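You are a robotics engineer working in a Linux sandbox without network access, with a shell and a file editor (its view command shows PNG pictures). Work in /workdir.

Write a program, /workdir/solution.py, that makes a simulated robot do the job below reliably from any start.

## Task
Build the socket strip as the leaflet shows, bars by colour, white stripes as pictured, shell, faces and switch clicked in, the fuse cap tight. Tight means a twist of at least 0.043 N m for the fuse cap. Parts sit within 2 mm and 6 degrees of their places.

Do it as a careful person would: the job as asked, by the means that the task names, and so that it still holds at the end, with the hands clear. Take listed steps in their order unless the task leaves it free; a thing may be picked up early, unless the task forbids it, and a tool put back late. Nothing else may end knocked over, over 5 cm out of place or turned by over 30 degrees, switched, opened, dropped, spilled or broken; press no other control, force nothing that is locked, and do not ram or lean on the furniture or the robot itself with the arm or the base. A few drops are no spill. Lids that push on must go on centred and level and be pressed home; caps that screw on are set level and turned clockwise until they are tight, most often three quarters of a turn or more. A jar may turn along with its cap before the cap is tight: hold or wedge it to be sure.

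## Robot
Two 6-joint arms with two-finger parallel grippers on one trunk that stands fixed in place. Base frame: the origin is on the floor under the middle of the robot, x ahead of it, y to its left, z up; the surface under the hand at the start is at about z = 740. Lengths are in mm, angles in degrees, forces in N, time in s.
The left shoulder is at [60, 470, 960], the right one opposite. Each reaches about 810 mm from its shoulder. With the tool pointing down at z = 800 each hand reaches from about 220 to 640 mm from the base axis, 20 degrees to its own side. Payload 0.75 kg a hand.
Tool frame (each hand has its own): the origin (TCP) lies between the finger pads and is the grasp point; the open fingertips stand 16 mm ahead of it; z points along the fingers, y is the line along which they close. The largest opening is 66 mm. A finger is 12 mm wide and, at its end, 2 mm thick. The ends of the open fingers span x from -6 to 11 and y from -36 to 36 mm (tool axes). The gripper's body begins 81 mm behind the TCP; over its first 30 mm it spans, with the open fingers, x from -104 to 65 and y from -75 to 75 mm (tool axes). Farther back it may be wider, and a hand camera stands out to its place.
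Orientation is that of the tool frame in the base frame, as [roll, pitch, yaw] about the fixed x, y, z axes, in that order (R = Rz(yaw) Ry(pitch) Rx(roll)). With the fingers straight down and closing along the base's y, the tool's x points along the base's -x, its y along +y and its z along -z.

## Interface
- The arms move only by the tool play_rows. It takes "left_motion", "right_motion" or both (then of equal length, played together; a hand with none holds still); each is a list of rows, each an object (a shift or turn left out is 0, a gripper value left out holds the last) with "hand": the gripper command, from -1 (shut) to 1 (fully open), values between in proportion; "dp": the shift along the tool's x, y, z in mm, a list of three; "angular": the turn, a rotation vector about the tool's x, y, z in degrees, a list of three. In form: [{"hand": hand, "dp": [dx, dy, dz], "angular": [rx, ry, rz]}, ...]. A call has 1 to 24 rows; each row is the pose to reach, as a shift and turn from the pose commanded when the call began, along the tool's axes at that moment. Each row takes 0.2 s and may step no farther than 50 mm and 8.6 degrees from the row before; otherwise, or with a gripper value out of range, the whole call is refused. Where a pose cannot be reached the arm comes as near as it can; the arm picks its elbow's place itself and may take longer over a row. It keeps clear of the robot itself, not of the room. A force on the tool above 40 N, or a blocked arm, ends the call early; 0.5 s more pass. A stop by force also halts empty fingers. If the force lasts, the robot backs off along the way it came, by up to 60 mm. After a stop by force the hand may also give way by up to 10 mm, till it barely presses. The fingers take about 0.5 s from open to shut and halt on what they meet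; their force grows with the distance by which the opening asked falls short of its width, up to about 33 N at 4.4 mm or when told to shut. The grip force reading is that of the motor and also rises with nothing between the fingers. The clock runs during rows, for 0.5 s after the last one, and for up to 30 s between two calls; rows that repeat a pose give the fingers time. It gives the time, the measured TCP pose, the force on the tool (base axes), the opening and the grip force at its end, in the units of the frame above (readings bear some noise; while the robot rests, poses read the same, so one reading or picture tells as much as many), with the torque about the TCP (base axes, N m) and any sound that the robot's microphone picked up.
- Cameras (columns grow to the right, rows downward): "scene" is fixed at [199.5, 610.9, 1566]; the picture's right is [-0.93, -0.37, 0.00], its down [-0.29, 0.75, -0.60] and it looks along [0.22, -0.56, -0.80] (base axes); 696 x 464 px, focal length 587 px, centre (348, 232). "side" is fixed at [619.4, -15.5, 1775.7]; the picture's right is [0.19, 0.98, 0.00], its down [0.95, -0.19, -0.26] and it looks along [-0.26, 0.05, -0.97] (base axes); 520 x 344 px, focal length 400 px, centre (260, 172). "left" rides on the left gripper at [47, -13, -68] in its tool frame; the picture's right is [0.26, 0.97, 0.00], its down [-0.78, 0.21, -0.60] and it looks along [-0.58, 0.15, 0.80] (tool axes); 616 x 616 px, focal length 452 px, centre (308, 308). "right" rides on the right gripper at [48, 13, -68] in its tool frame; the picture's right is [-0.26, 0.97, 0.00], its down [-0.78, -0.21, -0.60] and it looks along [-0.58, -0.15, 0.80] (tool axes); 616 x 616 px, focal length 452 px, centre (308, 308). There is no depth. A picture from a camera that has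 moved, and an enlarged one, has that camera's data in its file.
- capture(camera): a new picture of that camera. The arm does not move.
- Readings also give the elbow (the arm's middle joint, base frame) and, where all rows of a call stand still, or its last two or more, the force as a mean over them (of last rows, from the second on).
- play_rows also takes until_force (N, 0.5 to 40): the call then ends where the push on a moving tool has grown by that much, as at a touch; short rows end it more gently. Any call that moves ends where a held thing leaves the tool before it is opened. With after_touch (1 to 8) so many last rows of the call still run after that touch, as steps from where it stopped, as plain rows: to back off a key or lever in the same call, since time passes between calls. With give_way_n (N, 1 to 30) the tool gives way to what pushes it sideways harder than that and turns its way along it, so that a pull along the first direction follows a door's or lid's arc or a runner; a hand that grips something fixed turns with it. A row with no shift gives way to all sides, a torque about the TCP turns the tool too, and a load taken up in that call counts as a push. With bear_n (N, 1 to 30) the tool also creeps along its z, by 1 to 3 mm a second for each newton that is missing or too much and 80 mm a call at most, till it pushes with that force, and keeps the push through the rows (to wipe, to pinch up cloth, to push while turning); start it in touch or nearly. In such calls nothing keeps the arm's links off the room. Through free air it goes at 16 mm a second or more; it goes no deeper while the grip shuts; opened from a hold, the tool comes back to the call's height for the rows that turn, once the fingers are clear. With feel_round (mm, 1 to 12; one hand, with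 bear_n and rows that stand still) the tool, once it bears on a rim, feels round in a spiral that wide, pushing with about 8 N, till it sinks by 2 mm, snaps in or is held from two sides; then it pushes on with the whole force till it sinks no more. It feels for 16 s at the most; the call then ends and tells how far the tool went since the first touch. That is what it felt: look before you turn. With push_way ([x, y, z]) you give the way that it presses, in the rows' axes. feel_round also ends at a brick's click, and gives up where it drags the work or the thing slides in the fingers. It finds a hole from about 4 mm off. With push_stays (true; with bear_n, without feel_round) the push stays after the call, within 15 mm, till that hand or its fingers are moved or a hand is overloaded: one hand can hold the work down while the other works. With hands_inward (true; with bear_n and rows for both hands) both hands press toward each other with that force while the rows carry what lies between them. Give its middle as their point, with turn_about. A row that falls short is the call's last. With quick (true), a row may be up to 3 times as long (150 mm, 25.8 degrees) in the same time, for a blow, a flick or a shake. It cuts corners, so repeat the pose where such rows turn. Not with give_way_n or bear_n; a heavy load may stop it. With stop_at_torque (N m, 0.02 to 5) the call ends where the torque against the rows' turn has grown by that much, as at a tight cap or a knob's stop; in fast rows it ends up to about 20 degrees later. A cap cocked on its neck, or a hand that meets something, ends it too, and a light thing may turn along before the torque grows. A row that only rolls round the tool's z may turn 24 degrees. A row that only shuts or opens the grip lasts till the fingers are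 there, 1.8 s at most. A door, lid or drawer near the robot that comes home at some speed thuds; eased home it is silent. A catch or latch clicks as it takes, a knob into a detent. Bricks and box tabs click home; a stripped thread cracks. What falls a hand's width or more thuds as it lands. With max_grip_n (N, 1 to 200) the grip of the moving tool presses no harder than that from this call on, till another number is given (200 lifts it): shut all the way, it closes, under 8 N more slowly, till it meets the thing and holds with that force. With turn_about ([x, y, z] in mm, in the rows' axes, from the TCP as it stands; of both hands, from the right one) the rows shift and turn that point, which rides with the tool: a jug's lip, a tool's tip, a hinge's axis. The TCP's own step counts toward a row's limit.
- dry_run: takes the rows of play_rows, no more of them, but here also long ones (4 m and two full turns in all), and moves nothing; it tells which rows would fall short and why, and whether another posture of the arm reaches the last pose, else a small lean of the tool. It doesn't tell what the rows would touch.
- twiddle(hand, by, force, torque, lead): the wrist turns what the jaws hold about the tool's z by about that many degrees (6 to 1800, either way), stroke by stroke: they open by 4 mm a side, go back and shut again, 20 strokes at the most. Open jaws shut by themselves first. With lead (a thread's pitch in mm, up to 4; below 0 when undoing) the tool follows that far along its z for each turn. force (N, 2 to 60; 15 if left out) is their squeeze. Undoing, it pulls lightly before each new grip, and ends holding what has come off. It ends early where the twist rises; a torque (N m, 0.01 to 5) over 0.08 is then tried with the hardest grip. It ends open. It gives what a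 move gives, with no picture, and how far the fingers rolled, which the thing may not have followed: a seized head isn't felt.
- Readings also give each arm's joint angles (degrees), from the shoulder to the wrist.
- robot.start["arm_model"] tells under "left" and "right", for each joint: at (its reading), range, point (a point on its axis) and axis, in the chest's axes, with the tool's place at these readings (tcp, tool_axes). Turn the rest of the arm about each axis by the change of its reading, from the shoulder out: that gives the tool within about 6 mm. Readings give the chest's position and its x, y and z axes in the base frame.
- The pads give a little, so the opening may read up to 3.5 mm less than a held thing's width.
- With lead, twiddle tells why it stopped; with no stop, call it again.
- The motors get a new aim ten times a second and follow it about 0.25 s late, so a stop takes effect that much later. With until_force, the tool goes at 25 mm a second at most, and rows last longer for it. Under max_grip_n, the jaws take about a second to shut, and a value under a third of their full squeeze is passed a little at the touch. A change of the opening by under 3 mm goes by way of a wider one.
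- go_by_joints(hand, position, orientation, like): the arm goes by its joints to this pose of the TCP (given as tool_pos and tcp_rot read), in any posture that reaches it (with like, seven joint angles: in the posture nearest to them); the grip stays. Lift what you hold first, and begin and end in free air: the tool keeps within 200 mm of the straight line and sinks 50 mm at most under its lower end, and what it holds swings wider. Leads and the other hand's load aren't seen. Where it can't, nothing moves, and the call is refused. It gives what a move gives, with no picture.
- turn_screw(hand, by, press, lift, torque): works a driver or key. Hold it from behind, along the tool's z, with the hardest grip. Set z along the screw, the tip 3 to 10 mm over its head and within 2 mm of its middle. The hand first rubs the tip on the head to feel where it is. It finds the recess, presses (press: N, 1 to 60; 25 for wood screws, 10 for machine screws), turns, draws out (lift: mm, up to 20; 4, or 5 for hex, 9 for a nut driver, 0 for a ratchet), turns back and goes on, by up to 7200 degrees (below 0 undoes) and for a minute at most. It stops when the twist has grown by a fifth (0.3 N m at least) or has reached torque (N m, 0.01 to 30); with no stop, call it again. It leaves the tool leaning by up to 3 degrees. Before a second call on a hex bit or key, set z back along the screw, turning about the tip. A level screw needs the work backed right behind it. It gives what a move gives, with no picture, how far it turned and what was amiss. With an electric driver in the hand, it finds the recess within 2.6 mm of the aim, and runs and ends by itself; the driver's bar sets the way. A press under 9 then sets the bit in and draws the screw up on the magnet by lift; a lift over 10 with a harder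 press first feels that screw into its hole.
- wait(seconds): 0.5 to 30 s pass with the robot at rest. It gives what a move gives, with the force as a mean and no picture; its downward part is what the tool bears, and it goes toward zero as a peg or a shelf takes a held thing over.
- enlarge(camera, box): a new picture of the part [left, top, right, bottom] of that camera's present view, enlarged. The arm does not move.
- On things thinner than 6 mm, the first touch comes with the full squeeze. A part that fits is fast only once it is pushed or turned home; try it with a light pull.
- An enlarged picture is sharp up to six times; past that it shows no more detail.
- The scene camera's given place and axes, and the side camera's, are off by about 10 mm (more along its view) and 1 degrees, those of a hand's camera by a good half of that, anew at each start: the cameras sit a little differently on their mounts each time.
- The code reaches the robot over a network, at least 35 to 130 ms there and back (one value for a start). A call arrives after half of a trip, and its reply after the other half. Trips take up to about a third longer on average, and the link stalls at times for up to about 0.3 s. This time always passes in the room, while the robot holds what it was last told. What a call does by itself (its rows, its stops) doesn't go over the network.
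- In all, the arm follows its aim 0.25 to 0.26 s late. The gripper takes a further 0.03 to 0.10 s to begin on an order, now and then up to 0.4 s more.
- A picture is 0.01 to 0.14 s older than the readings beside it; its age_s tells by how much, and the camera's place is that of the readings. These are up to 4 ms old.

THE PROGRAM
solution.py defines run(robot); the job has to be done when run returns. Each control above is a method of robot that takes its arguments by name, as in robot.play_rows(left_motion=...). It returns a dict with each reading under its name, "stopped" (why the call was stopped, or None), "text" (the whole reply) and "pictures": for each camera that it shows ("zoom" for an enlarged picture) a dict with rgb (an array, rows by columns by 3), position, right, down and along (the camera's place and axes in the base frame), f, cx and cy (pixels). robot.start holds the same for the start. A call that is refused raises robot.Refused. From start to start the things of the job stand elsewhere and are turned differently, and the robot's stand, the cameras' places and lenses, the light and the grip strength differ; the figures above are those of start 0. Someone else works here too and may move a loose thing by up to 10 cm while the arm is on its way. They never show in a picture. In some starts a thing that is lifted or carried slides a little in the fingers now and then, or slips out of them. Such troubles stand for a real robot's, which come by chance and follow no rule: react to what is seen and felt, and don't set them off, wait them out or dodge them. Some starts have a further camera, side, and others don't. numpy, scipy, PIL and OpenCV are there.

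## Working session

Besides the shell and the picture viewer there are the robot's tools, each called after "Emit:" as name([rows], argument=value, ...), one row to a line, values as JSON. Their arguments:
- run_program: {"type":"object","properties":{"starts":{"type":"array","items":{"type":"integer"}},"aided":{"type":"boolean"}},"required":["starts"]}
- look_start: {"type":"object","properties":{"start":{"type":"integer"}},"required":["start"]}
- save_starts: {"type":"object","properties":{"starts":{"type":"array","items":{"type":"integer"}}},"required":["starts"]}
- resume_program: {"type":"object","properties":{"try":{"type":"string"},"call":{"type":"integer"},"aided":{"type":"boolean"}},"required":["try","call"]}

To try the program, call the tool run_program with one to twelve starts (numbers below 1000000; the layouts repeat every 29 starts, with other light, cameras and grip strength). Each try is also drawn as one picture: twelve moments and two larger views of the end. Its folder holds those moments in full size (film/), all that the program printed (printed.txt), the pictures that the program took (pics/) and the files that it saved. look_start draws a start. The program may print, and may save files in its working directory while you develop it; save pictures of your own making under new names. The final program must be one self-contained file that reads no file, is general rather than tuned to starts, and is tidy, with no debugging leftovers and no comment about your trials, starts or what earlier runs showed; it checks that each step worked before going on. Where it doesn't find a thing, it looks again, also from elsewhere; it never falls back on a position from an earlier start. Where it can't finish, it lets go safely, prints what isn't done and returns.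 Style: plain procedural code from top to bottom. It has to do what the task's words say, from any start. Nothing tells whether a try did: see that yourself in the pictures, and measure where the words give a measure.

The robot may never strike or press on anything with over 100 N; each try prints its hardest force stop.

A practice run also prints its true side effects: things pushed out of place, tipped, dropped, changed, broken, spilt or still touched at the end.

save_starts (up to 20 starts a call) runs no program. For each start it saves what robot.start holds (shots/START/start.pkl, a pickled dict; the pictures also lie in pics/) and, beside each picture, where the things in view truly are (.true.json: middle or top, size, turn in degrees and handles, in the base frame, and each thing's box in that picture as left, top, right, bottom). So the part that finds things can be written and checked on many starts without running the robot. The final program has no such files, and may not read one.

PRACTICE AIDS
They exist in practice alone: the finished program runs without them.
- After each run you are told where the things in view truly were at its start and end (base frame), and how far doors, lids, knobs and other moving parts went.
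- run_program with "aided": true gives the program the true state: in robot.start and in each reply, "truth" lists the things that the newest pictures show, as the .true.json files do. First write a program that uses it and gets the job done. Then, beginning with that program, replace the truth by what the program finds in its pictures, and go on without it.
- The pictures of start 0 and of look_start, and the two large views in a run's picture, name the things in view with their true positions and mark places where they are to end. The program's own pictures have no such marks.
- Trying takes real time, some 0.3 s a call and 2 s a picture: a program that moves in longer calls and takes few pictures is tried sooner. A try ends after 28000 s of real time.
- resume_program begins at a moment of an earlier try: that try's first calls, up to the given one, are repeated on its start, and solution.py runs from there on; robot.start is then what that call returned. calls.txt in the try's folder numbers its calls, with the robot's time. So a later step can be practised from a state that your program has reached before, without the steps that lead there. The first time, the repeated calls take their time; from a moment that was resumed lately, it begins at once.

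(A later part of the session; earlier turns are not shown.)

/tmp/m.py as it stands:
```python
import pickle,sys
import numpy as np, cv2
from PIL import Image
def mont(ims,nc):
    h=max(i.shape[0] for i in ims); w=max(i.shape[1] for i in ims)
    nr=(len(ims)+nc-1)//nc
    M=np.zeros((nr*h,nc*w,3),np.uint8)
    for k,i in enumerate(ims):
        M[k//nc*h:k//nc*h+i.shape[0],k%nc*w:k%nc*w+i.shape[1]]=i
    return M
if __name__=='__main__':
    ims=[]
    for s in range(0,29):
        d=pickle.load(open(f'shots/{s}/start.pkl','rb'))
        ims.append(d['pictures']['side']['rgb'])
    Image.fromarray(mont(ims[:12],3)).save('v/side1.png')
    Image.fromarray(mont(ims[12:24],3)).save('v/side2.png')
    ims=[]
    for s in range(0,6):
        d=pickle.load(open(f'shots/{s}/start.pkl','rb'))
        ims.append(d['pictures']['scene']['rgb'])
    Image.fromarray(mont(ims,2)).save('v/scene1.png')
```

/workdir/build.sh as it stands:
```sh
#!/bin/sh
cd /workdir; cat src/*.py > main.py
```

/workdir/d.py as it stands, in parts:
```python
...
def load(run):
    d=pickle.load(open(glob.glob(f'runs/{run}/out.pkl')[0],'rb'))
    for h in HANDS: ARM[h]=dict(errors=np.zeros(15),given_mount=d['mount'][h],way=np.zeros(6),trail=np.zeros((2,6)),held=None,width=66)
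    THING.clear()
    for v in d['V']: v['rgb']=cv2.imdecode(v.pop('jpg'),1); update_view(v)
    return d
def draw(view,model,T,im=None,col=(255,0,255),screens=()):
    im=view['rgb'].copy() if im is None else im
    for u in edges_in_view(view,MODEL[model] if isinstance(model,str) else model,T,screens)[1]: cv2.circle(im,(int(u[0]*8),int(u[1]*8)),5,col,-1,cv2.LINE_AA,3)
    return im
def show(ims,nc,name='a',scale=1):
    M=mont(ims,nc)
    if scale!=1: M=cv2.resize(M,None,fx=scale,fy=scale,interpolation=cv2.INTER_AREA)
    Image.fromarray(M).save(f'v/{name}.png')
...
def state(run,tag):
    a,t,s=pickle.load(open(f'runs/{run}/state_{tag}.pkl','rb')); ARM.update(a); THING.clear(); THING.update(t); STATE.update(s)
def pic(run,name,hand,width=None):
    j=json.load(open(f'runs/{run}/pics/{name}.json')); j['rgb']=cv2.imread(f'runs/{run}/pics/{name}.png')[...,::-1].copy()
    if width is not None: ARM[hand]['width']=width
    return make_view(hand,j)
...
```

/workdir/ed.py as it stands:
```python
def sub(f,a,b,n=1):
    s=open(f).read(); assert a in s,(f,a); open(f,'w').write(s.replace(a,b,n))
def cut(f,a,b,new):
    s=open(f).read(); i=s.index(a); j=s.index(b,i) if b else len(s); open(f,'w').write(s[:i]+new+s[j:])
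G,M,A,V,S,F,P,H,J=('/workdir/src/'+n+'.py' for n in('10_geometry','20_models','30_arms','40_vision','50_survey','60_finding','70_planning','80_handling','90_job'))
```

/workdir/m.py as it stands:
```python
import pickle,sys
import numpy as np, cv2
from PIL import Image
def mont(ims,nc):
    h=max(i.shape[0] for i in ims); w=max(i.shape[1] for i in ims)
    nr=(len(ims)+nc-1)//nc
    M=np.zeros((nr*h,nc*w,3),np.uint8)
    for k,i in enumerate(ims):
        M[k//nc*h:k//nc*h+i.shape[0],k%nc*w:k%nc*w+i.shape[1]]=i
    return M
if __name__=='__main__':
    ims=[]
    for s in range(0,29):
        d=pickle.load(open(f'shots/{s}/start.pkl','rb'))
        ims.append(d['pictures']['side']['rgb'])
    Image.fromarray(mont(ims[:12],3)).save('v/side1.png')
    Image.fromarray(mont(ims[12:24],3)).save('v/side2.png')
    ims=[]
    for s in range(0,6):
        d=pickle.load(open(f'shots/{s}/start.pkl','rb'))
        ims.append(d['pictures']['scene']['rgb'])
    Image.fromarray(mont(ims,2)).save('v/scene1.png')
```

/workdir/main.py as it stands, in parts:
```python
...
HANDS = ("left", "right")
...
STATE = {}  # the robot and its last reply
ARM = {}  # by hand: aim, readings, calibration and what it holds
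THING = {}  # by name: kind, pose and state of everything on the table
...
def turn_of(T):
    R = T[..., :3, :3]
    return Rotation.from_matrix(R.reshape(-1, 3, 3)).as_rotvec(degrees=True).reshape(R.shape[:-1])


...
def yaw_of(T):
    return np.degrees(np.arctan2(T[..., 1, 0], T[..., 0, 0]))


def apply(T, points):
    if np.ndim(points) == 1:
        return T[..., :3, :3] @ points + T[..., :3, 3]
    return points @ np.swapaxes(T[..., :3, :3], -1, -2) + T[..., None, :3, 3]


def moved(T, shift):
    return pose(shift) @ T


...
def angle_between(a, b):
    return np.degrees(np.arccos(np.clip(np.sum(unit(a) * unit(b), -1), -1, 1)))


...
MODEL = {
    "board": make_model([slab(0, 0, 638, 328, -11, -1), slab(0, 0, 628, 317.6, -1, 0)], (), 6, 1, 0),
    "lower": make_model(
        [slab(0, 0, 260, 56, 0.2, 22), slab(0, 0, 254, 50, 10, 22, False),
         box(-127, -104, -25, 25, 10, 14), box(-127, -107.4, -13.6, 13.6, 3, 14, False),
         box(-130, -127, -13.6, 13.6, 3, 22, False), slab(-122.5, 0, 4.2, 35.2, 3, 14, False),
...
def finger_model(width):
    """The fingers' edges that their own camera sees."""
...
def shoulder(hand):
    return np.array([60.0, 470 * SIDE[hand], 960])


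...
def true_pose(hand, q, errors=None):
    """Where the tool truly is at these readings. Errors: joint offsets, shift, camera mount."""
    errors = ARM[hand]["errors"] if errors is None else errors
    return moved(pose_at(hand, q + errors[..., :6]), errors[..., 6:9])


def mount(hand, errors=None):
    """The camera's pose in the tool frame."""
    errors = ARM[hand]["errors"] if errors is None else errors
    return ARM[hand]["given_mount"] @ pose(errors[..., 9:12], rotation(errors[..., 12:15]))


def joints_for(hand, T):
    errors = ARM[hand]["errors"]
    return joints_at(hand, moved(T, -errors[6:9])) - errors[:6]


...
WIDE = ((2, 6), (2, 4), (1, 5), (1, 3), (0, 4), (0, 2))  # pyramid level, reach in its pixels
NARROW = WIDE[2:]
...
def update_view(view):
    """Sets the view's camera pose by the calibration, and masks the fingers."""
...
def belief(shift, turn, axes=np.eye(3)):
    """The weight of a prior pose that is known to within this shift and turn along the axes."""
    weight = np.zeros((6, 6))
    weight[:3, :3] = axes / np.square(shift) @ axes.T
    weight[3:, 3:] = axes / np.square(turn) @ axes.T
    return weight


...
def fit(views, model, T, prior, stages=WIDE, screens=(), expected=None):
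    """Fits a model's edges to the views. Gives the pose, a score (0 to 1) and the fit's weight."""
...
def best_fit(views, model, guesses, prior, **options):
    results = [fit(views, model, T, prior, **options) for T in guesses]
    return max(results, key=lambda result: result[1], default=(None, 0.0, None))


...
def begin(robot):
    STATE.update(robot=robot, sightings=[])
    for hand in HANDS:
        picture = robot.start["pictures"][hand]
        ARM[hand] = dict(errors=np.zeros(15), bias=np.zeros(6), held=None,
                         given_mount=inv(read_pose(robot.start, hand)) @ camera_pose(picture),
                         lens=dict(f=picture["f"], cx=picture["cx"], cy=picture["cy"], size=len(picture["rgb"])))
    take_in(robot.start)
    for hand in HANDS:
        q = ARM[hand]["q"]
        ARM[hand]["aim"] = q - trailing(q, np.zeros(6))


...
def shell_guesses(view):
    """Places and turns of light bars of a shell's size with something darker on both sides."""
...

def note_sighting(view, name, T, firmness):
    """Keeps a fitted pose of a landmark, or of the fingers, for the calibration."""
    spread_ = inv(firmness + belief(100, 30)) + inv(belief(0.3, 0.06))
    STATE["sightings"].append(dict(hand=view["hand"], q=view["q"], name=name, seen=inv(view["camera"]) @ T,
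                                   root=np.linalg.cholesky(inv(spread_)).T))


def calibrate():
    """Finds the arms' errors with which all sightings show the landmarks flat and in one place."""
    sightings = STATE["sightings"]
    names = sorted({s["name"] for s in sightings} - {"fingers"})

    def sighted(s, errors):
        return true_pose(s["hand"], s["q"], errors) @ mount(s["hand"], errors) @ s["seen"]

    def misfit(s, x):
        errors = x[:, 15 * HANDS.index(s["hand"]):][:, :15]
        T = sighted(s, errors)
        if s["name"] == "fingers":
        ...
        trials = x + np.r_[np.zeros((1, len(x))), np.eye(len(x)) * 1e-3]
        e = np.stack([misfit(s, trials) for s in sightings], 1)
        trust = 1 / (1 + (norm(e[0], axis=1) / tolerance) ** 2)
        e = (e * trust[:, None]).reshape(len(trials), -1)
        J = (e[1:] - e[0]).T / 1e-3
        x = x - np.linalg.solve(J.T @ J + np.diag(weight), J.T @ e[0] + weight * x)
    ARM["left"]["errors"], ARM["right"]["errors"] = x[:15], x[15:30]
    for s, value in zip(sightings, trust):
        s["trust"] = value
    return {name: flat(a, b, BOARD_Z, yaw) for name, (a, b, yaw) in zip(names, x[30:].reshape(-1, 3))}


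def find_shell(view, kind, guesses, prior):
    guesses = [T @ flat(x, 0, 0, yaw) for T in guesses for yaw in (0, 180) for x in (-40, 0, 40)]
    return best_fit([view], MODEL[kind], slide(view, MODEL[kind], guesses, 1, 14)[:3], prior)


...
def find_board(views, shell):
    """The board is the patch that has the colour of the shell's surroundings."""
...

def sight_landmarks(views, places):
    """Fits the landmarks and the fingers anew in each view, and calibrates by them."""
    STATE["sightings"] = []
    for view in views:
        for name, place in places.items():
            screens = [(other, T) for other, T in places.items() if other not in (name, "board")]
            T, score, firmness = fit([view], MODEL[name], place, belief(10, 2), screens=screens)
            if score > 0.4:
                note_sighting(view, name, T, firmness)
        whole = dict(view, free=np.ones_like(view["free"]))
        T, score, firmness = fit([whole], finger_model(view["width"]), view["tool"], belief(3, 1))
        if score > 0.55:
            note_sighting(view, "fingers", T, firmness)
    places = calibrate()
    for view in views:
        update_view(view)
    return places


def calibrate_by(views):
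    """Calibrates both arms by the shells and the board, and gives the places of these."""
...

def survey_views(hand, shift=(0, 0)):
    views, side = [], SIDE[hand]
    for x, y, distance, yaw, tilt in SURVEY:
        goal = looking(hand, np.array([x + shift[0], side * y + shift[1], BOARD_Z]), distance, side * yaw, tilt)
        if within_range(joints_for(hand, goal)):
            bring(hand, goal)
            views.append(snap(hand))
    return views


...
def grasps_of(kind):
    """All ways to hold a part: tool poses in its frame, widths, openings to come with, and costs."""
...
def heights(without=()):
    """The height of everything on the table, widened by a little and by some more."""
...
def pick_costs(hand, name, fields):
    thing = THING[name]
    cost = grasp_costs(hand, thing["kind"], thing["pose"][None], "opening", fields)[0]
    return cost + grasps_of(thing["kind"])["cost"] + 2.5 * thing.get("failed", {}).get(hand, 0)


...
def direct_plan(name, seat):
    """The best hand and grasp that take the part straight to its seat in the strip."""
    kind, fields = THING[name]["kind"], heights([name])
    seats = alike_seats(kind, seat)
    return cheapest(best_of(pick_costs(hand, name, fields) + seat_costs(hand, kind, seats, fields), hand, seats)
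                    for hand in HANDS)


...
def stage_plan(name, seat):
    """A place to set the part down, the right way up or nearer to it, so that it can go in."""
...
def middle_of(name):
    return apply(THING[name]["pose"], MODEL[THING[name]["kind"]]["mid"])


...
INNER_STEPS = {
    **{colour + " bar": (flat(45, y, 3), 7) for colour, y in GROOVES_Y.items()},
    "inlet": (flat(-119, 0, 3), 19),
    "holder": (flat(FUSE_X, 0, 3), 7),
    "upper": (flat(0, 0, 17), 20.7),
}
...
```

```bash
cd /workdir; cat >> d.py <<'EOF'
def replay(run,n=12):
    "offline begin() + survey views from saved pictures"
    import os
    STATE.update(sightings=[]); THING.clear()
    for hand in HANDS:
        j=json.load(open(f'runs/{run}/pics/000_{hand}.json'))
        ARM[hand]=dict(errors=np.zeros(15),bias=np.zeros(6),held=None,width=66,lens=dict(f=j['f'],cx=j['cx'],cy=j['cy'],size=616))
        ARM[hand]['j']=j
    return sorted(glob.glob(f'runs/{run}/pics/*.json'))
EOF
cat runs/032_start52/pics/003_left.json; echo; cat runs/032_start52/pics/039_zoom.json; echo; head -c 1500 runs/032_start52/calls.txt; python - <<'EOF'
import pickle,numpy as np
np.set_printoptions(precision=2,suppress=True,linewidth=170)
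import glob
for f in sorted(glob.glob('runs/03*/state_survey.pkl')):
    a,t,s=pickle.load(open(f,'rb')); print(f)
    for h in a: print('  ',h,a[h]['errors'],a[h]['given_mount'][:3,3]); 
    print('  ',[(x['hand'][0],x['name'][0],round(x['trust'],1)) for x in s['sightings'] if x['trust']<0.8],len(s['sightings']))
EOF
```

```text
{"position": [247.4, 132.3, 1068.8], "right": [0.3448, 0.9387, 0.0052], "down": [0.7513, -0.2793, 0.5979], "along": [0.5626, -0.2023, -0.8015], "f": 452.5, "cx": 308.0, "cy": 308.0, "age_s": 0.039}
{"position": [362.9, 277.0, 989.0], "right": [0.9509, 0.2121, 0.2257], "down": [0.2219, -0.9749, -0.019], "along": [0.216, 0.0682, -0.974], "f": 741.3, "cx": 312.9, "cy": 304.7, "age_s": 0.026}
1 2.7 s play_rows
2 4.5 s play_rows
3 4.6 s capture
4 9.1 s play_rows
5 9.2 s capture
6 13.7 s play_rows
7 13.8 s capture
8 17.1 s play_rows
9 17.2 s capture
10 20.7 s play_rows
11 20.8 s capture
12 22.8 s play_rows
13 23.0 s capture
14 27.6 s play_rows
15 28.9 s play_rows
16 31.7 s play_rows
17 31.8 s capture
18 36.3 s play_rows
19 36.4 s capture
20 40.9 s play_rows
21 41.0 s capture
22 44.3 s play_rows
23 44.4 s capture
24 47.9 s play_rows
25 48.0 s capture
26 50.1 s play_rows
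27 50.2 s capture
28 77.5 s play_rows
29 78.8 s play_rows
30 82.0 s play_rows
31 82.2 s enlarge
32 86.4 s play_rows
33 86.5 s enlarge
34 91.7 s play_rows
35 93.8 s play_rows
36 96.0 s play_rows
37 96.1 s enlarge
38 98.4 s play_rows
39 98.5 s enlarge
40 101.6 s play_rows
41 101.7 s enlarge
42 107.6 s play_rows
43 107.7 s enlarge
44 112.4 s play_rows
45 113.8 s play_rows
46 114.0 s enlarge
47 116.6 s play_rows
48 116.8 s enlarge
49 122.9 s play_rows
50 123.0 s enlarge
51 125.5 s play_rows
52 125.6 s enlarge
53 128.7 s play_rows
54 128.8 s enlarge
55 134.1 s play_rows
56 134.2 s enlarge
57 138.9 s play_rows
58 140.1 s play_rows
59 140.3 s enlarge
60 143.3 s play_rows
61 143.5 s enlarge
62 150.6 s play_rows
63 150.7 s enlarge
64 154.6 s play_rows
65 154.7 s enlarge
66 157.8 s play_rows
67 157.9 s enlarge
68 166.1 s play_rows
69 166.2 s enlarge
70 168.7 s play_rows
71 168.8 s enlarge
72 171.5 s play_rows
73 171.6 s enlarge
74 179.0 s play_rows
75 179.2 s enlarge
76 181.7 s play_rows
77 181.8 s enlarge
78 1runs/031_start2/state_survey.pkl
   left [ 0.53  0.41 -0.49 -1.48 -2.38  0.68 -6.44 -1.02 -0.21  1.69  0.1  -2.57 -0.16  0.43 -0.62] [ 47.08 -12.7  -67.64]
   right [ 0.32 -0.06  0.44 -1.27  0.26  1.01  6.44  1.02  0.44 -0.88  0.88  3.19 -0.03 -0.1  -0.12] [ 47.15  12.78 -67.73]
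   [('l', 'b', np.float64(0.7)), ('l', 'b', np.float64(0.2)), ('r', 'b', np.float64(0.5)), ('r', 'b', np.float64(0.1)), ('r', 'u', np.float64(0.8)), ('r', 'b', np.float64(0.1))] 46
runs/031_start3/state_survey.pkl
   left [ -0.69   0.02   0.31   1.22   2.43  -0.86   7.17   1.02   0.49   1.54   5.81 -10.46  -0.13   0.25   0.08] [ 47.52 -12.32 -67.74]
   right [-0.38 -0.14  0.54  1.85 -3.86 -3.56 -7.17 -1.02  1.2  -3.16 -4.57 -0.72 -0.3   0.14 -0.2 ] [ 47.56  12.66 -68.06]
   [('l', 'b', np.float64(0.5)), ('l', 'b', np.float64(0.1)), ('l', 'b', np.float64(0.3)), ('l', 'l', np.float64(0.7)), ('l', 'b', np.float64(0.1)), ('r', 'l', np.float64(0.1)), ('r', 'l', np.float64(0.2)), ('r', 'u', np.float64(0.8)), ('r', 'b', np.float64(0.8)), ('r', 'l', np.float64(0.2)), ('r', 'b', np.float64(0.1))] 42
runs/031_start43/state_survey.pkl
   left [-0.42 -0.44  0.2   4.32 -1.05  1.    5.67  0.72 -0.75  0.26  2.12 -0.28 -0.19  0.26  0.31] [ 47.37 -12.73 -67.72]
   right [-0.17  0.32 -0.02 -2.41 -0.05  2.21 -5.68 -0.72  0.73  5.49  1.24  6.77 -0.06 -0.27 -0.05] [ 47.46  12.69 -67.7 ]
   [('l', 'b', np.float64(0.3)), ('l', 'b', np.float64(0.5)), ('l', 'u', np.float64(0.2)), ('l', 'b', np.float64(0.1)), ('l', 'l', np.float64(0.6)), ('l', 'u', np.float64(0.7)), ('l', 'b', np.float64(0.8)), ('l', 'b', np.float64(0.1)), ('r', 'l', np.float64(0.8)), ('r', 'b', np.float64(0.1)), ('r', 'b', np.float64(0.2)), ('r', 'b', np.float64(0.6)), ('r', 'b', np.float64(0.1)), ('r', 'b', np.float64(0.1))] 47
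runs/031_start52/state_survey.pkl
   left [ -0.26  -0.21   0.1    2.62   0.18  -3.83   3.1    0.45  -0.24  -2.88   3.93 -13.16  -0.49  -0.24  -0.54] [ 47.71 -12.99 -67.4 ]
   right [-0.08  0.14 -0.14 -1.41  1.11  1.34 -3.1  -0.45  0.22  4.37 -6.89  5.47  0.31  0.14 -0.27] [ 47.28  12.57 -68.25]
   [('l', 'u', np.float64(0.7)), ('l', 'l', np.float64(0.6)), ('l', 'u', np.float64(0.7)), ('l', 'l', np.float64(0.7)), ('l', 'u', np.float64(0.6)), ('l', 'b', np.float64(0.5)), ('l', 'l', np.float64(0.8)), ('l', 'l', np.float64(0.7)), ('l', 'u', np.float64(0.3)), ('r', 'b', np.float64(0.7)), ('r', 'b', np.float64(0.1)), ('r', 'b', np.float64(0.8)), ('r', 'b', np.float64(0.7))] 44
runs/032_start11/state_survey.pkl
   left [  0.42   0.61   0.27  -3.71   0.04   2.99  -1.41  -1.6    4.42  -2.32   1.52 -11.65  -0.23   0.6    0.53] [ 47.7  -12.5  -67.95]
   right [ 0.27  0.05  0.05  1.03 -1.52 -2.09  1.41  1.6   0.8  -1.75  0.06  5.81  0.14  0.75  0.44] [ 47.62  12.71 -68.04]
   [('l', 'l', np.float64(0.5)), ('l', 'u', np.float64(0.5)), ('l', 'b', np.float64(0.8)), ('l', 'l', np.float64(0.6)), ('l', 'u', np.float64(0.7)), ('l', 'b', np.float64(0.8)), ('l', 'l', np.float64(0.8)), ('l', 'b', np.float64(0.0)), ('l', 'u', np.float64(0.8)), ('l', 'b', np.float64(0.5)), ('l', 'u', np.float64(0.7)), ('l', 'b', np.float64(0.1)), ('r', 'b', np.float64(0.1)), ('r', 'l', np.float64(0.3)), ('r', 'b', np.float64(0.1)), ('r', 'l', np.float64(0.3))] 47
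runs/032_start15/state_survey.pkl
   left [ 0.49 -0.03 -0.34 -0.09  0.33 -0.7   0.25 -0.72 -1.32  1.62  7.07  4.63  0.66  0.04 -0.21] [ 47.78 -12.85 -67.51]
   right [ 0.51  0.46 -0.21 -2.97  1.98 -1.74 -0.25  0.72  1.56  2.12  3.25  8.89  0.52  0.53  0.55] [ 47.43  12.24 -67.89]
   [('l', 'u', np.float64(0.8)), ('l', 'b', np.float64(0.7)), ('l', 'l', np.float64(0.7)), ('l', 'b', np.float64(0.1)), ('l', 'b', np.float64(0.1)), ('l', 'l', np.float64(0.3)), ('l', 'u', np.float64(0.6)), ('l', 'b', np.float64(0.6)), ('l', 'l', np.float64(0.7)), ('l', 'u', np.float64(0.7)), ('l', 'u', np.float64(0.6)), ('l', 'b', np.float64(0.1)), ('r', 'l', np.float64(0.1)), ('r', 'b', np.float64(0.1)), ('r', 'u', np.float64(0.6)), ('r', 'b', np.float64(0.8))] 47
runs/032_start3/state_survey.pkl
   left [ -0.67   0.14   0.15   1.22   2.51  -0.79   7.32   1.51   0.61   1.6    5.8  -10.48  -0.14   0.25   0.08] [ 47.52 -12.32 -67.74]
   right [-0.37  0.08  0.38  1.84 -3.91 -3.59 -7.32 -1.51  2.42 -3.18 -4.52 -0.73 -0.27  0.16 -0.2 ] [ 47.56  12.66 -68.06]
   [('l', 'b', np.float64(0.5)), ('l', 'l', np.float64(0.8)), ('l', 'b', np.float64(0.2)), ('l', 'l', np.float64(0.7)), ('l', 'b', np.float64(0.1)), ('r', 'l', np.float64(0.1)), ('r', 'l', np.float64(0.2)), ('r', 'u', np.float64(0.7)), ('r', 'l', np.float64(0.2)), ('r', 'b', np.float64(0.1))] 41
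```

```bash
cd /workdir; export OPENBLAS_NUM_THREADS=1; cat > t1.py <<'EOF'
from d import *
main.say=print; main.note=lambda *a:None
state('031_start52','survey'); good={h:ARM[h]['errors'].copy() for h in HANDS}; TH=dict(THING)
for run in('032_start52','031_start52'):
    fs=[f for f in sorted(glob.glob(f'runs/{run}/pics/*.json')) if '000_' not in f][:12]
    for h in HANDS: ARM[h]['errors']=np.zeros(15)
    V=[pic(run,f.split('/')[-1][:-5],f.split('_')[-1][:-5],66) for f in fs]
    pl=calibrate_by(V)
    for h in HANDS: print(h,ARM[h]['errors'])
    print({k:(T[:2,3],yaw_of(T).round(1)) for k,T in pl.items()})
    for s in STATE['sightings']:
        T=true_pose(s['hand'],s['q'])@mount(s['hand'])@s['seen']
        if s['name']!='fingers':
            m=MODEL[s['name']]['mid']; print('  ',s['hand'],s['name'],apply(T,m)-apply(pl[s['name']],m),turn_of(T@inv(pl[s['name']])),round(s['trust'],1)) if s['hand']=='left' else 0
EOF
python t1.py
```

```text
left [-0.34  0.05 -0.2   2.92  0.13 -3.03  3.13  1.67  6.44  0.92  2.13 -6.05 -0.53 -1.21  0.32]
right [-0.18  0.09 -0.13 -1.43  1.14  1.38 -3.14 -1.67  0.04  4.31 -6.93  5.6   0.31  0.19 -0.26]
{'board': (array([478.51,  62.47]), np.float64(89.3)), 'lower': (array([508.57,  62.29]), np.float64(-90.7)), 'upper': (array([413.54,  63.3 ]), np.float64(-90.6))}
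   left lower [-0.04 -0.65  0.85] [-0.11  0.66  0.08] 0.5
   left upper [ 1.49 -0.16 -0.4 ] [-0.33 -0.68 -0.15] 0.5
   left lower [-0.89 -0.69  1.98] [ 0.17 -0.08  0.07] 0.4
   left upper [-0.65 -0.35  0.17] [-0.2  -0.08  0.04] 0.7
   left board [ 0.48  0.18 -0.37] [-0.14  0.4   0.08] 1.0
   left lower [-0.87  0.84  1.7 ] [-0.34  0.11  0.02] 0.7
   left upper [-0.64  1.17  2.61] [ 0.75 -0.67  0.28] 0.7
   left board [-0.55 -0.11  1.17] [-0.55  0.38 -0.02] 0.5
   left lower [0.24 0.77 0.56] [-1.46  0.34 -0.48] 0.2
   left upper [1.83 3.35 6.93] [ 0.72  0.3  -0.54] 0.1
   left board [ 0.53 -0.31 -0.71] [-0.12  0.58 -0.22] 0.5
   left lower [-0.06 -0.38  0.94] [ 0.75  0.88 -0.02] 0.8
   left upper [-0.15  0.08 -0.48] [ 0.83  2.6  -0.15] 0.7
   left board [ 0.03  0.45 -1.67] [ 0.29  0.06 -0.02] 0.5
   left lower [0.4  1.59 2.59] [0.4  0.21 0.01] 0.7
   left upper [-2.79 -3.88 -8.23] [-2.45  1.13  0.85] 0.3
   left board [ 0.06 -4.6  -1.92] [ 0.21  0.08 -0.03] 0.1
left [ -0.27  -0.2    0.1    2.63   0.17  -3.84   2.98   0.54  -0.03  -2.87   3.89 -12.99  -0.49  -0.24  -0.54]
right [-0.06  0.15 -0.13 -1.39  1.11  1.37 -2.98 -0.54  0.5   4.34 -6.9   5.6   0.31  0.16 -0.27]
{'board': (array([477.48,  64.7 ]), np.float64(89.5)), 'lower': (array([507.55,  64.5 ]), np.float64(-90.6)), 'upper': (array([412.53,  65.46]), np.float64(-90.5))}
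   left lower [-1.32  0.18  1.45] [0.2  0.38 0.15] 0.8
   left upper [-0.12  0.12  0.19] [ 0.12 -0.91  0.05] 0.8
   left lower [-0.19  0.09  1.6 ] [0.35 0.16 0.03] 0.6
   left upper [0.05 0.34 0.42] [-0.03  0.31  0.  ] 0.9
   left board [ 0.68  0.62 -0.5 ] [0.03 0.51 0.  ] 0.9
   left lower [-0.38  0.3   0.77] [-0.09  0.01 -0.05] 1.0
   left upper [-0.58  0.3   3.13] [ 0.43 -0.79  0.15] 0.7
   left board [-0.02 -0.45  0.13] [0.09 0.25 0.05] 0.9
   left lower [ 0.41 -0.47  0.23] [-0.28 -0.26 -0.13] 0.7
   left upper [0.35 0.33 1.33] [ 0.67  1.62 -0.25] 0.6
   left board [ 0.8   1.31 -0.42] [ 0.2   0.28 -0.02] 0.5
   left lower [-0.19 -0.14  1.95] [0.52 0.67 0.07] 0.8
   left upper [-0.37 -0.08  0.06] [ 0.54  2.05 -0.04] 0.8
   left board [ 0.2   0.59 -0.71] [0.09 0.14 0.03] 0.9
   left lower [0.24 1.43 4.2 ] [0.09 0.19 0.09] 0.7
   left upper [-2.9  -4.37 -7.48] [-2.53  1.27  0.9 ] 0.3
   left board [-0.08  0.03 -0.86] [ 0.1  -0.29  0.04] 0.8
```

```bash
cd /workdir; export OPENBLAS_NUM_THREADS=1; cat > t1.py <<'EOF'
from d import *
main.say=print; main.note=lambda *a:None
state('031_start52','survey'); good={h:ARM[h]['errors'].copy() for h in HANDS}; TH=dict(THING)
for run in('032_start52',):
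    fs=[f for f in sorted(glob.glob(f'runs/{run}/pics/*.json')) if '000_' not in f][:12]
    for h in HANDS: ARM[h]['errors']=np.zeros(15)
    V=[pic(run,f.split('/')[-1][:-5],f.split('_')[-1][:-5],66) for f in fs]
    pl=calibrate_by(V); ims=[]
    for v in V[:6]:
        im=v['rgb'].copy()
        for s in STATE['sightings']:
            if np.allclose(s['q'],v['q']):
                draw(v,finger_model(66) if s['name']=='fingers' else s['name'],v['camera']@s['seen'],im)
        ims.append(im)
        print([ (s['name'],round(s['trust'],2)) for s in STATE['sightings'] if np.allclose(s['q'],v['q'])])
    show(ims,3,scale=0.85)
EOF
python t1.py
```

```text
[('lower', np.float64(0.54)), ('upper', np.float64(0.49)), ('fingers', np.float64(0.88))]
[('lower', np.float64(0.38)), ('upper', np.float64(0.72)), ('board', np.float64(0.98))]
[('lower', np.float64(0.72)), ('upper', np.float64(0.67)), ('board', np.float64(0.48)), ('fingers', np.float64(0.92))]
[('lower', np.float64(0.16)), ('upper', np.float64(0.09)), ('board', np.float64(0.5)), ('fingers', np.float64(0.96))]
[('lower', np.float64(0.77)), ('upper', np.float64(0.71)), ('board', np.float64(0.47))]
[('lower', np.float64(0.73)), ('upper', np.float64(0.31)), ('board', np.float64(0.1)), ('fingers', np.float64(0.95))]
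```

View /workdir/v/a.png

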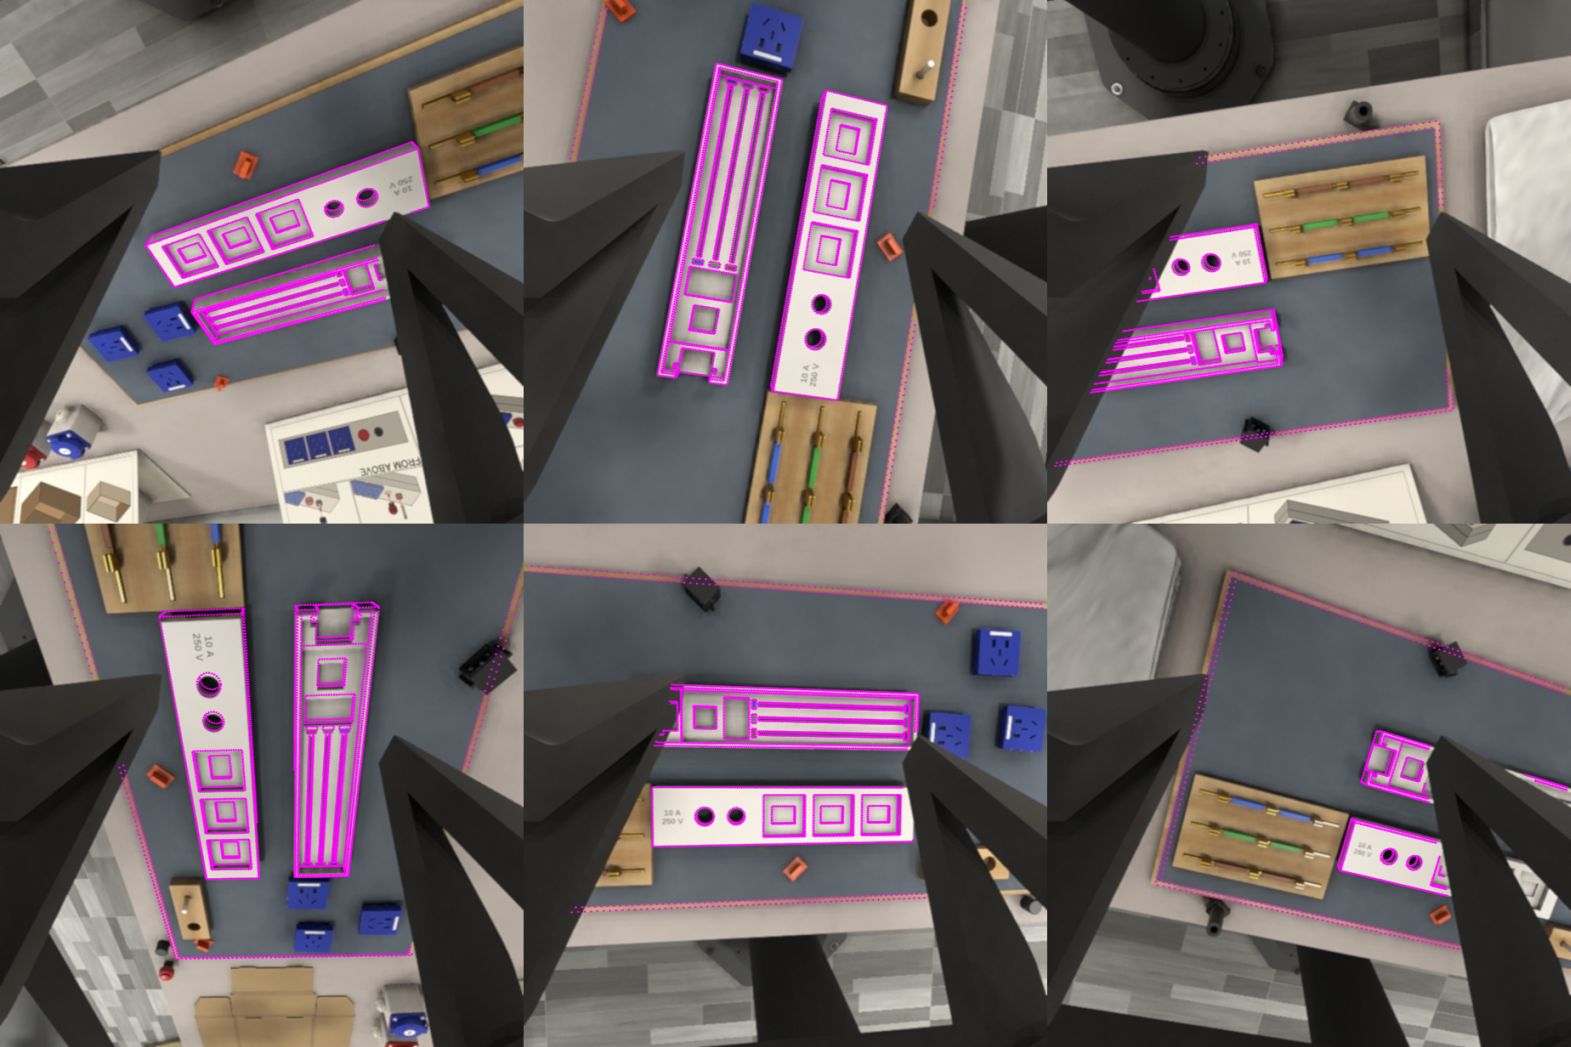

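```bash
cd /workdir; export OPENBLAS_NUM_THREADS=1; cat > t1.py <<'EOF'
from d import *
main.say=print; main.note=lambda *a:None
state('031_start52','survey'); good={h:ARM[h]['errors'].copy() for h in HANDS}; TH=dict(THING)
ims=[]
for run in('032_start52','031_start52'):
    fs=[f for f in sorted(glob.glob(f'runs/{run}/pics/*.json')) if '000_' not in f][:12]
    for h in HANDS: ARM[h]['errors']=np.zeros(15)
    V=[pic(run,f.split('/')[-1][:-5],f.split('_')[-1][:-5],66) for f in fs]
    pl=calibrate_by(V)
    for k,v in enumerate(V[:6]):
        whole=dict(v,free=np.ones_like(v['free']))
        T,score,firm=fit([whole],finger_model(66),v['tool'],belief(3,1))
        m=inv(ARM['left']['given_mount'])@inv(T)@v['camera']
        print(run,k,round(score,2),m[:3,3],turn_of(m))
        if k in(0,2,3): ims.append(draw(whole,finger_model(66),T,np.uint8(255*(v['rgb']/255)**.6)))
    for it in range(4):
        pl=sight_landmarks(V,pl); print(ARM['left']['errors'])
show(ims,3,scale=0.85)
EOF
python t1.py
```

```text
032_start52 0 0.63 [ 1.9   2.42 -5.97] [-0.29 -1.67  0.3 ]
032_start52 1 0.54 [ 1.    2.71 -6.22] [-0.22 -1.19  0.42]
032_start52 2 0.64 [ 1.61  2.45 -6.11] [-0.29 -1.5   0.27]
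032_start52 3 0.62 [ 1.41  2.11 -5.99] [-0.51 -1.4   0.3 ]
032_start52 4 0.46 [ 1.35  2.43 -6.1 ] [-0.35 -1.38  0.24]
032_start52 5 0.57 [ 1.38  2.27 -5.92] [-0.39 -1.4   0.29]
[-0.34  0.06 -0.21  2.92  0.13 -3.03  3.07  1.73  6.52  0.92  2.13 -6.05 -0.52 -1.21  0.32]
[-0.34  0.04 -0.23  2.91  0.12 -3.    2.92  1.89  6.22  0.93  2.14 -6.03 -0.51 -1.21  0.32]
[-0.34  0.15 -0.31  2.93  0.12 -3.03  2.92  1.96  6.74  0.9   2.13 -6.06 -0.51 -1.2   0.32]
[-0.35  0.25 -0.42  2.93  0.12 -3.04  2.74  2.09  6.96  0.85  2.14 -6.07 -0.49 -1.18  0.33]
031_start52 0 0.76 [ -2.65   3.97 -12.98] [-0.42 -0.34 -0.5 ]
031_start52 1 0.67 [ -3.04   4.54 -13.09] [-0.18 -0.14 -0.43]
031_start52 2 0.78 [ -2.37   4.12 -13.05] [-0.35 -0.45 -0.56]
031_start52 3 0.77 [ -2.84   3.96 -13.05] [-0.47 -0.24 -0.56]
031_start52 4 0.56 [ -3.02   3.97 -12.96] [-0.48 -0.15 -0.56]
031_start52 5 0.68 [ -2.74   3.86 -12.96] [-0.52 -0.3  -0.57]
[ -0.26  -0.2    0.1    2.63   0.17  -3.84   2.99   0.54  -0.03  -2.88   3.89 -12.99  -0.49  -0.24  -0.54]
[ -0.26  -0.19   0.09   2.63   0.17  -3.84   3.05   0.66   0.01  -2.88   3.89 -12.99  -0.49  -0.24  -0.54]
[ -0.26  -0.2    0.1    2.63   0.17  -3.84   3.01   0.65  -0.01  -2.88   3.89 -12.99  -0.49  -0.24  -0.54]
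[ -0.26  -0.19   0.09   2.63   0.17  -3.84   3.05   0.66   0.01  -2.88   3.89 -12.99  -0.49  -0.24  -0.54]
```

View /workdir/v/a.png

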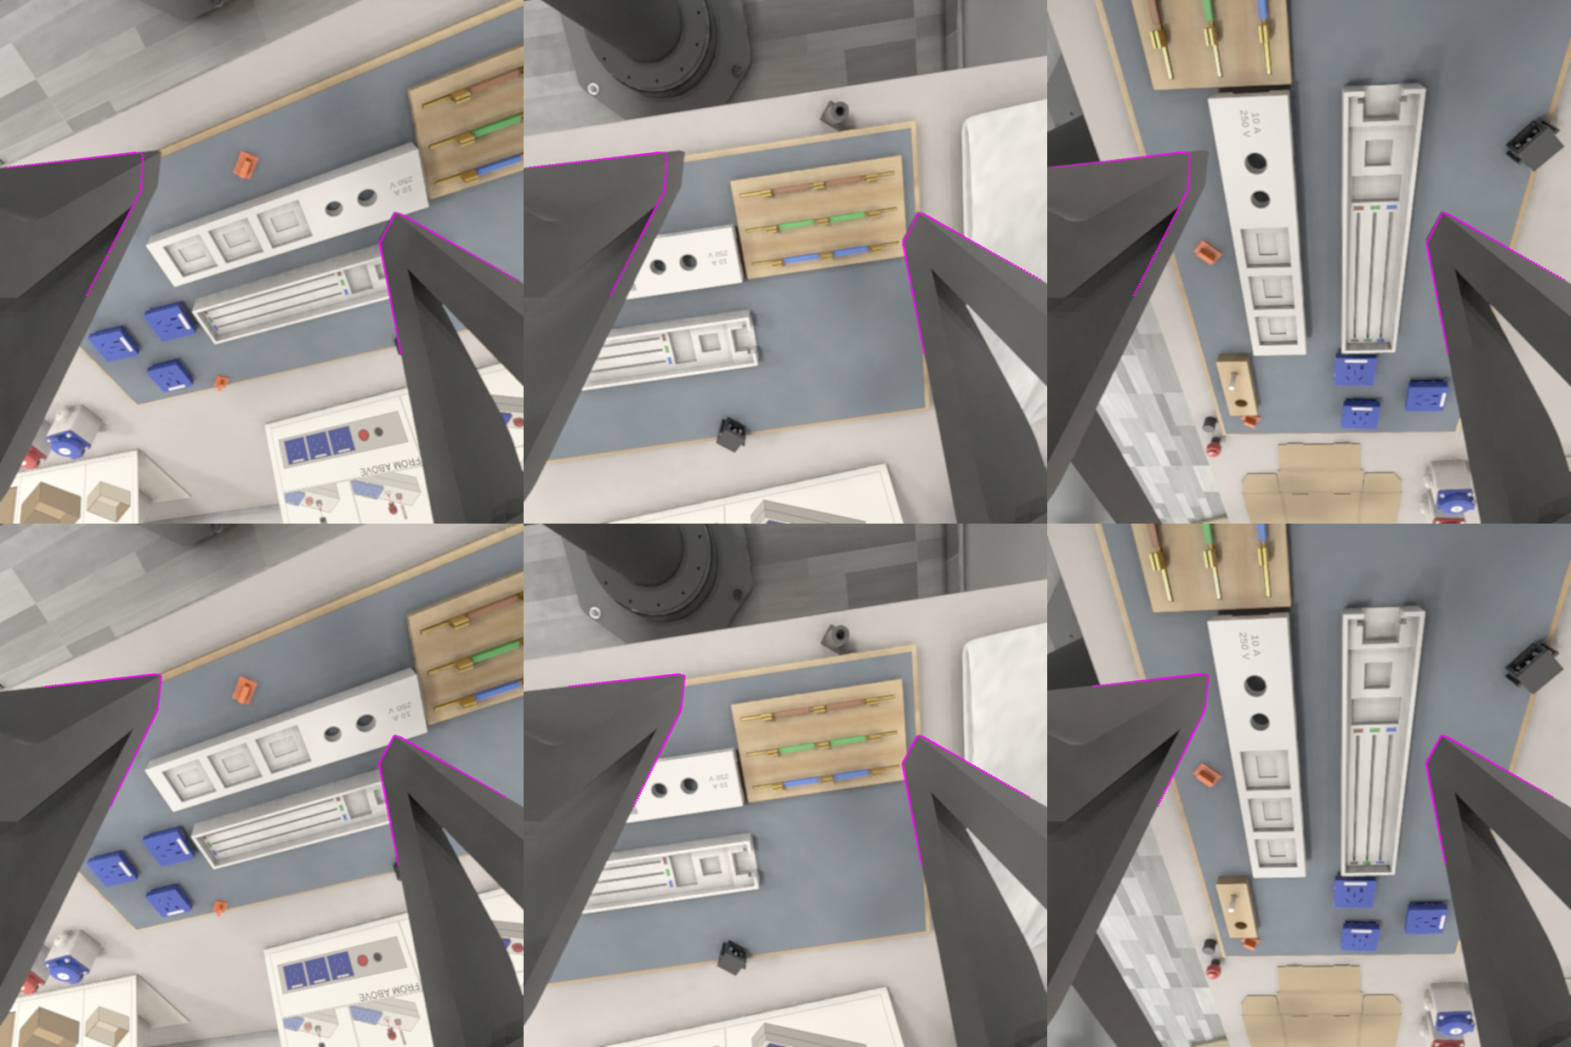

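```bash
cd /workdir; export OPENBLAS_NUM_THREADS=1; python - <<'EOF'
from ed import *
cut(S,'def sight_landmarks','def survey_views','''def sight_fingers(views):
    """Fits the fingers to all views of one camera, which tells how that sits on its hand."""
    first = views[0]
    views = [dict(view, camera=first["camera"], free=np.ones_like(view["free"])) for view in views]
    shifts = np.mgrid[-6:7:6, -6:7:6, -18:19:6].reshape(3, -1).T @ first["camera"][:3, :3].T
    model = finger_model(first["width"])
    rough = best_fit(views[:3], model, moved(first["tool"], shifts), belief(6, 0.7), stages=WIDE[:4])[0]
    T, score, firmness = fit(views, model, rough, belief(3, 1), NARROW)
    say("fingers", score)
    return [sighting(first, "fingers", T, firmness / 3)] * 3 if score > 0.5 else []


def sight_shells(views):
    """Searches each view for the two shells."""
    sightings = []
    for view in views:
        guesses = shell_guesses(view)
        found = {kind: find_shell(view, kind, guesses, belief(30, 6)) for kind in ("lower", "upper")}
        for kind, (T, score, firmness) in found.items():
            rivals = [other for U, other, _ in found.values()
                      if other > score > 0 and norm(U[:2, 3] - T[:2, 3]) < 60]
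            if score > 0.5 and not rivals:
                sightings.append(sighting(view, kind, T, firmness))
    return sightings


def sight_landmarks(views, places):
    """Fits the landmarks in each view, from where they are thought to be."""
    sightings = []
    for view in views:
        for name, place in places.items():
            screens = [(other, T) for other, T in places.items() if other not in (name, "board")]
            T, score, firmness = fit([view], MODEL[name], place, belief(10, 2), screens=screens)
            if score > 0.4:
                sightings.append(sighting(view, name, T, firmness))
    return sightings


def calibrate_by(views):
    """Calibrates both arms by their fingers, the shells and the board, and gives the places of these."""
    fingers = [s for hand in HANDS for s in sight_fingers([view for view in views if view["hand"] == hand])]
    if len({s["hand"] for s in fingers}) < 2:
        return None
    calibrate(fingers, views)
    places = calibrate(fingers + sight_shells(views), views)
    for turn in range(3):
        if not {"lower", "upper"} <= set(places):
            return None
        if turn == 1:
            places["board"] = find_board(views, places["lower"])
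        sightings = sight_landmarks(views, places)
        places = calibrate(fingers + sightings, views)
    trusted = [s["hand"] for s in sightings if s["trust"] > 0.5]
    say("calibrated", [trusted.count(hand) for hand in HANDS], len(sightings))
    return places if len(places) == 3 and min(map(trusted.count, HANDS)) >= 6 else None


''')
cut(S,'def note_sighting','    names = sorted','''def sighting(view, name, T, firmness):
    """A fitted pose of a landmark, or of the fingers, for the calibration."""
    doubt = inv(firmness + belief(100, 30)) + inv(belief(0.3, 0.06))
    return dict(hand=view["hand"], q=view["q"], name=name, seen=inv(view["camera"]) @ T,
                root=np.linalg.cholesky(inv(doubt)).T)


def calibrate(sightings, views):
    """Finds the arms' errors with which all sightings show the landmarks flat and in one place."""
''')
sub(S,'''        s["trust"] = value
''','''        s["trust"] = value
    for view in views:
        update_view(view)
''')
sub(S,'STATE.update(robot=robot, sightings=[])','STATE["robot"] = robot')
EOF
./build.sh; cat > t1.py <<'EOF'
from d import *
main.say=print; main.note=lambda *a:None
for run,ref in [('032_start52','031_start52')]+[(r,r) for r in('031_start52','031_start2','031_start3','031_start43','032_start11','032_start15')]:
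    state(ref,'survey'); old={h:ARM[h]['errors'].copy() for h in HANDS}
    fs=[f for f in sorted(glob.glob(f'runs/{run}/pics/*.json')) if '000_' not in f][:12]
    for h in HANDS: ARM[h]['errors']=np.zeros(15)
    V=[pic(run,f.split('/')[-1][:-5],f.split('_')[-1][:-5],66) for f in fs]
    t=time.time(); pl=calibrate_by(V); print(run,round(time.time()-t))
    for h in HANDS: print('  ',ARM[h]['errors']-old[h])
EOF
python t1.py
```

```text
fingers 0.6631130884385079
fingers 0.8154780053589711
calibrated [16, 13] 32
032_start52 15
   [-0.    0.04 -0.02  0.01 -0.   -0.02 -0.16  0.06  0.32 -0.05 -0.1   0.19 -0.02  0.01 -0.  ]
   [ 0.02  0.   -0.01  0.    0.04  0.04  0.16 -0.06  0.13 -0.04  0.04  0.16  0.01  0.04  0.  ]
fingers 0.6618426287673302
fingers 0.8174895353816088
calibrated [16, 14] 32
031_start52 16
   [-0.    0.02 -0.01  0.02 -0.   -0.02 -0.13  0.1   0.25 -0.06 -0.09  0.19 -0.01  0.02 -0.  ]
   [ 0.02  0.    0.03  0.02 -0.01  0.04  0.13 -0.1   0.3  -0.04  0.08  0.13  0.01  0.02 -0.  ]
fingers 0.7997300910295538
fingers 0.8098803354222381
calibrated [17, 13] 34
031_start2 17
   [-0.    0.01 -0.    0.01 -0.   -0.    0.    0.07  0.23 -0.07  0.02  0.18  0.01  0.01 -0.  ]
   [-0.    0.01 -0.01  0.01 -0.   -0.02 -0.   -0.07  0.16  0.02  0.03  0.15  0.01 -0.01  0.01]
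fingers 0.7941811369257918
fingers 0.7734629105351096
calibrated [15, 8] 30
031_start3 16
   [ 0.01  0.05 -0.04  0.02 -0.   -0.01 -0.05  0.23  0.48 -0.03 -0.11  0.32 -0.    0.01  0.  ]
   [ 0.02  0.07 -0.04 -0.    0.01  0.06  0.05 -0.23  0.08 -0.03  0.03 -0.34 -0.01  0.03  0.  ]
fingers 0.788938849957907
fingers 0.7906790821571793
calibrated [13, 13] 35
031_start43 16
   [ 0.02  0.06 -0.01 -0.01 -0.01  0.03  0.07  0.07  0.56  0.03  0.05  0.01  0.02 -0.02  0.  ]
   [ 0.01  0.01 -0.   -0.   -0.    0.02 -0.07 -0.07  0.25  0.02 -0.07  0.13 -0.01  0.01  0.  ]
fingers 0.8010257239364446
fingers 0.8254986846271576
calibrated [16, 14] 35
032_start11 16
   [ 0.01 -0.07  0.07 -0.03  0.01  0.02  0.13 -0.08 -0.76 -0.02  0.1  -0.56 -0.    0.   -0.01]
   [ 0.02  0.   -0.02 -0.01  0.    0.01 -0.13  0.08 -0.04  0.   -0.07  0.12 -0.01  0.   -0.  ]
fingers 0.7440900883494695
fingers 0.7957804627306301
calibrated [11, 15] 35
032_start15 17
   [ 0.01 -0.02 -0.01 -0.01  0.03  0.01 -0.07 -0.21 -0.33  0.04 -0.09  0.01 -0.01 -0.02 -0.01]
   [-0.   -0.04  0.05 -0.02  0.01 -0.01  0.07  0.21 -0.53  0.    0.06 -0.46 -0.01 -0.01  0.01]
```

```bash
cd /workdir; export OPENBLAS_NUM_THREADS=1; sed -i 's/\* 3 if score > 0.5 else/* 3 if score > 0.45 else/' src/50_survey.py; ./build.sh; ls runs/*/state_survey.pkl | tr '\n' ' '; cat > t2.py <<'EOF'
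from d import *
main.say=print; main.note=lambda *a:None
for run,tag,name in(('032_start11','blue bar','inlet'),('032_start15','inlet','holder')):
    state(run,tag); th=THING[name]; f=heights([name]); G=grasps_of(th['kind'])
    print(run,name,middle_of(name),yaw_of(th['pose']),angle_between(th['pose'][:3,2],Z),'strip',THING['lower']['pose'][:3,3],yaw_of(THING['lower']['pose']), 'board',STATE['board'][:2,3])
    for h in HANDS:
        a,b=pick_costs(h,name,None),pick_costs(h,name,f); print('  ',h,np.isfinite(a).sum(),np.isfinite(b).sum(),a.min(),b.min(), 'dist',norm(middle_of(name)[:2]-shoulder(h)[:2]))
        if np.isfinite(b).any():
            for j in np.argsort(b)[:3]:
                T=th['pose']@G['pose'][j]; print('       ',b[j].round(1),T[:3,2],T[:3,1],joints_for(h,T))
    seat=INNER_STEPS[name][0]
    print(direct_plan(name,seat)['cost'],stage_plan(name,seat)['cost'])
EOF
python t2.py
```

```text
runs/015_start9/state_survey.pkl runs/021_start14/state_survey.pkl runs/021_start23/state_survey.pkl runs/022_start14/state_survey.pkl runs/022_start19/state_survey.pkl runs/022_start27/state_survey.pkl runs/022_start6/state_survey.pkl runs/031_start2/state_survey.pkl runs/031_start3/state_survey.pkl runs/031_start43/state_survey.pkl runs/031_start52/state_survey.pkl runs/032_start11/state_survey.pkl runs/032_start15/state_survey.pkl runs/032_start3/state_survey.pkl 032_start11 inlet [605.06  87.79 763.  ] -19.695156965975713 0.008331975927538633 strip [505.35 233.29 750.12] -89.21052112706569 board [478.89  76.1 ]
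   left 36 36 2.000019475232951 2.000019475232951 dist 665.7178803710455
        2.0 [ 0.47 -0.17 -0.87] [ 0.34  0.94 -0.  ] [ 37.25  58.85  53.54 -10.53  38.79  23.89]
        2.0 [ 0.47 -0.17 -0.87] [ 0.34  0.94 -0.  ] [ 37.25  57.88  53.64 -10.27  39.62  23.56]
        2.3 [ 0.36 -0.13 -0.92] [ 0.34  0.94 -0.  ] [36.5  64.01 38.85 -4.24 54.89 17.59]
   right 0 0 inf inf dist 779.8829555678382
inf 2.8690807848623465
032_start15 holder [633.62 -67.08 773.5 ] 83.16557274462546 0.018354788293298972 strip [499.32 129.31 751.51] -90.4801946239812 board [475.16 -34.49]
   left 0 0 inf inf dist 785.8034783961053
   right 139 136 1.6978411207394488 1.6978411207394488 dist 700.987071675683
        1.7 [ 0.48  0.38 -0.79] [-0.62  0.79  0.  ] [33.82 60.87 47.96  7.22 31.58 -4.83]
        1.8 [ 0.56  0.24 -0.79] [-0.39  0.92  0.  ] [ 37.07  61.79  46.09 -11.88  34.2   25.35]
        2.0 [ 0.48  0.38 -0.79] [-0.62  0.79  0.  ] [33.82 61.92 47.84  7.32 30.64 -4.96]
inf inf
```

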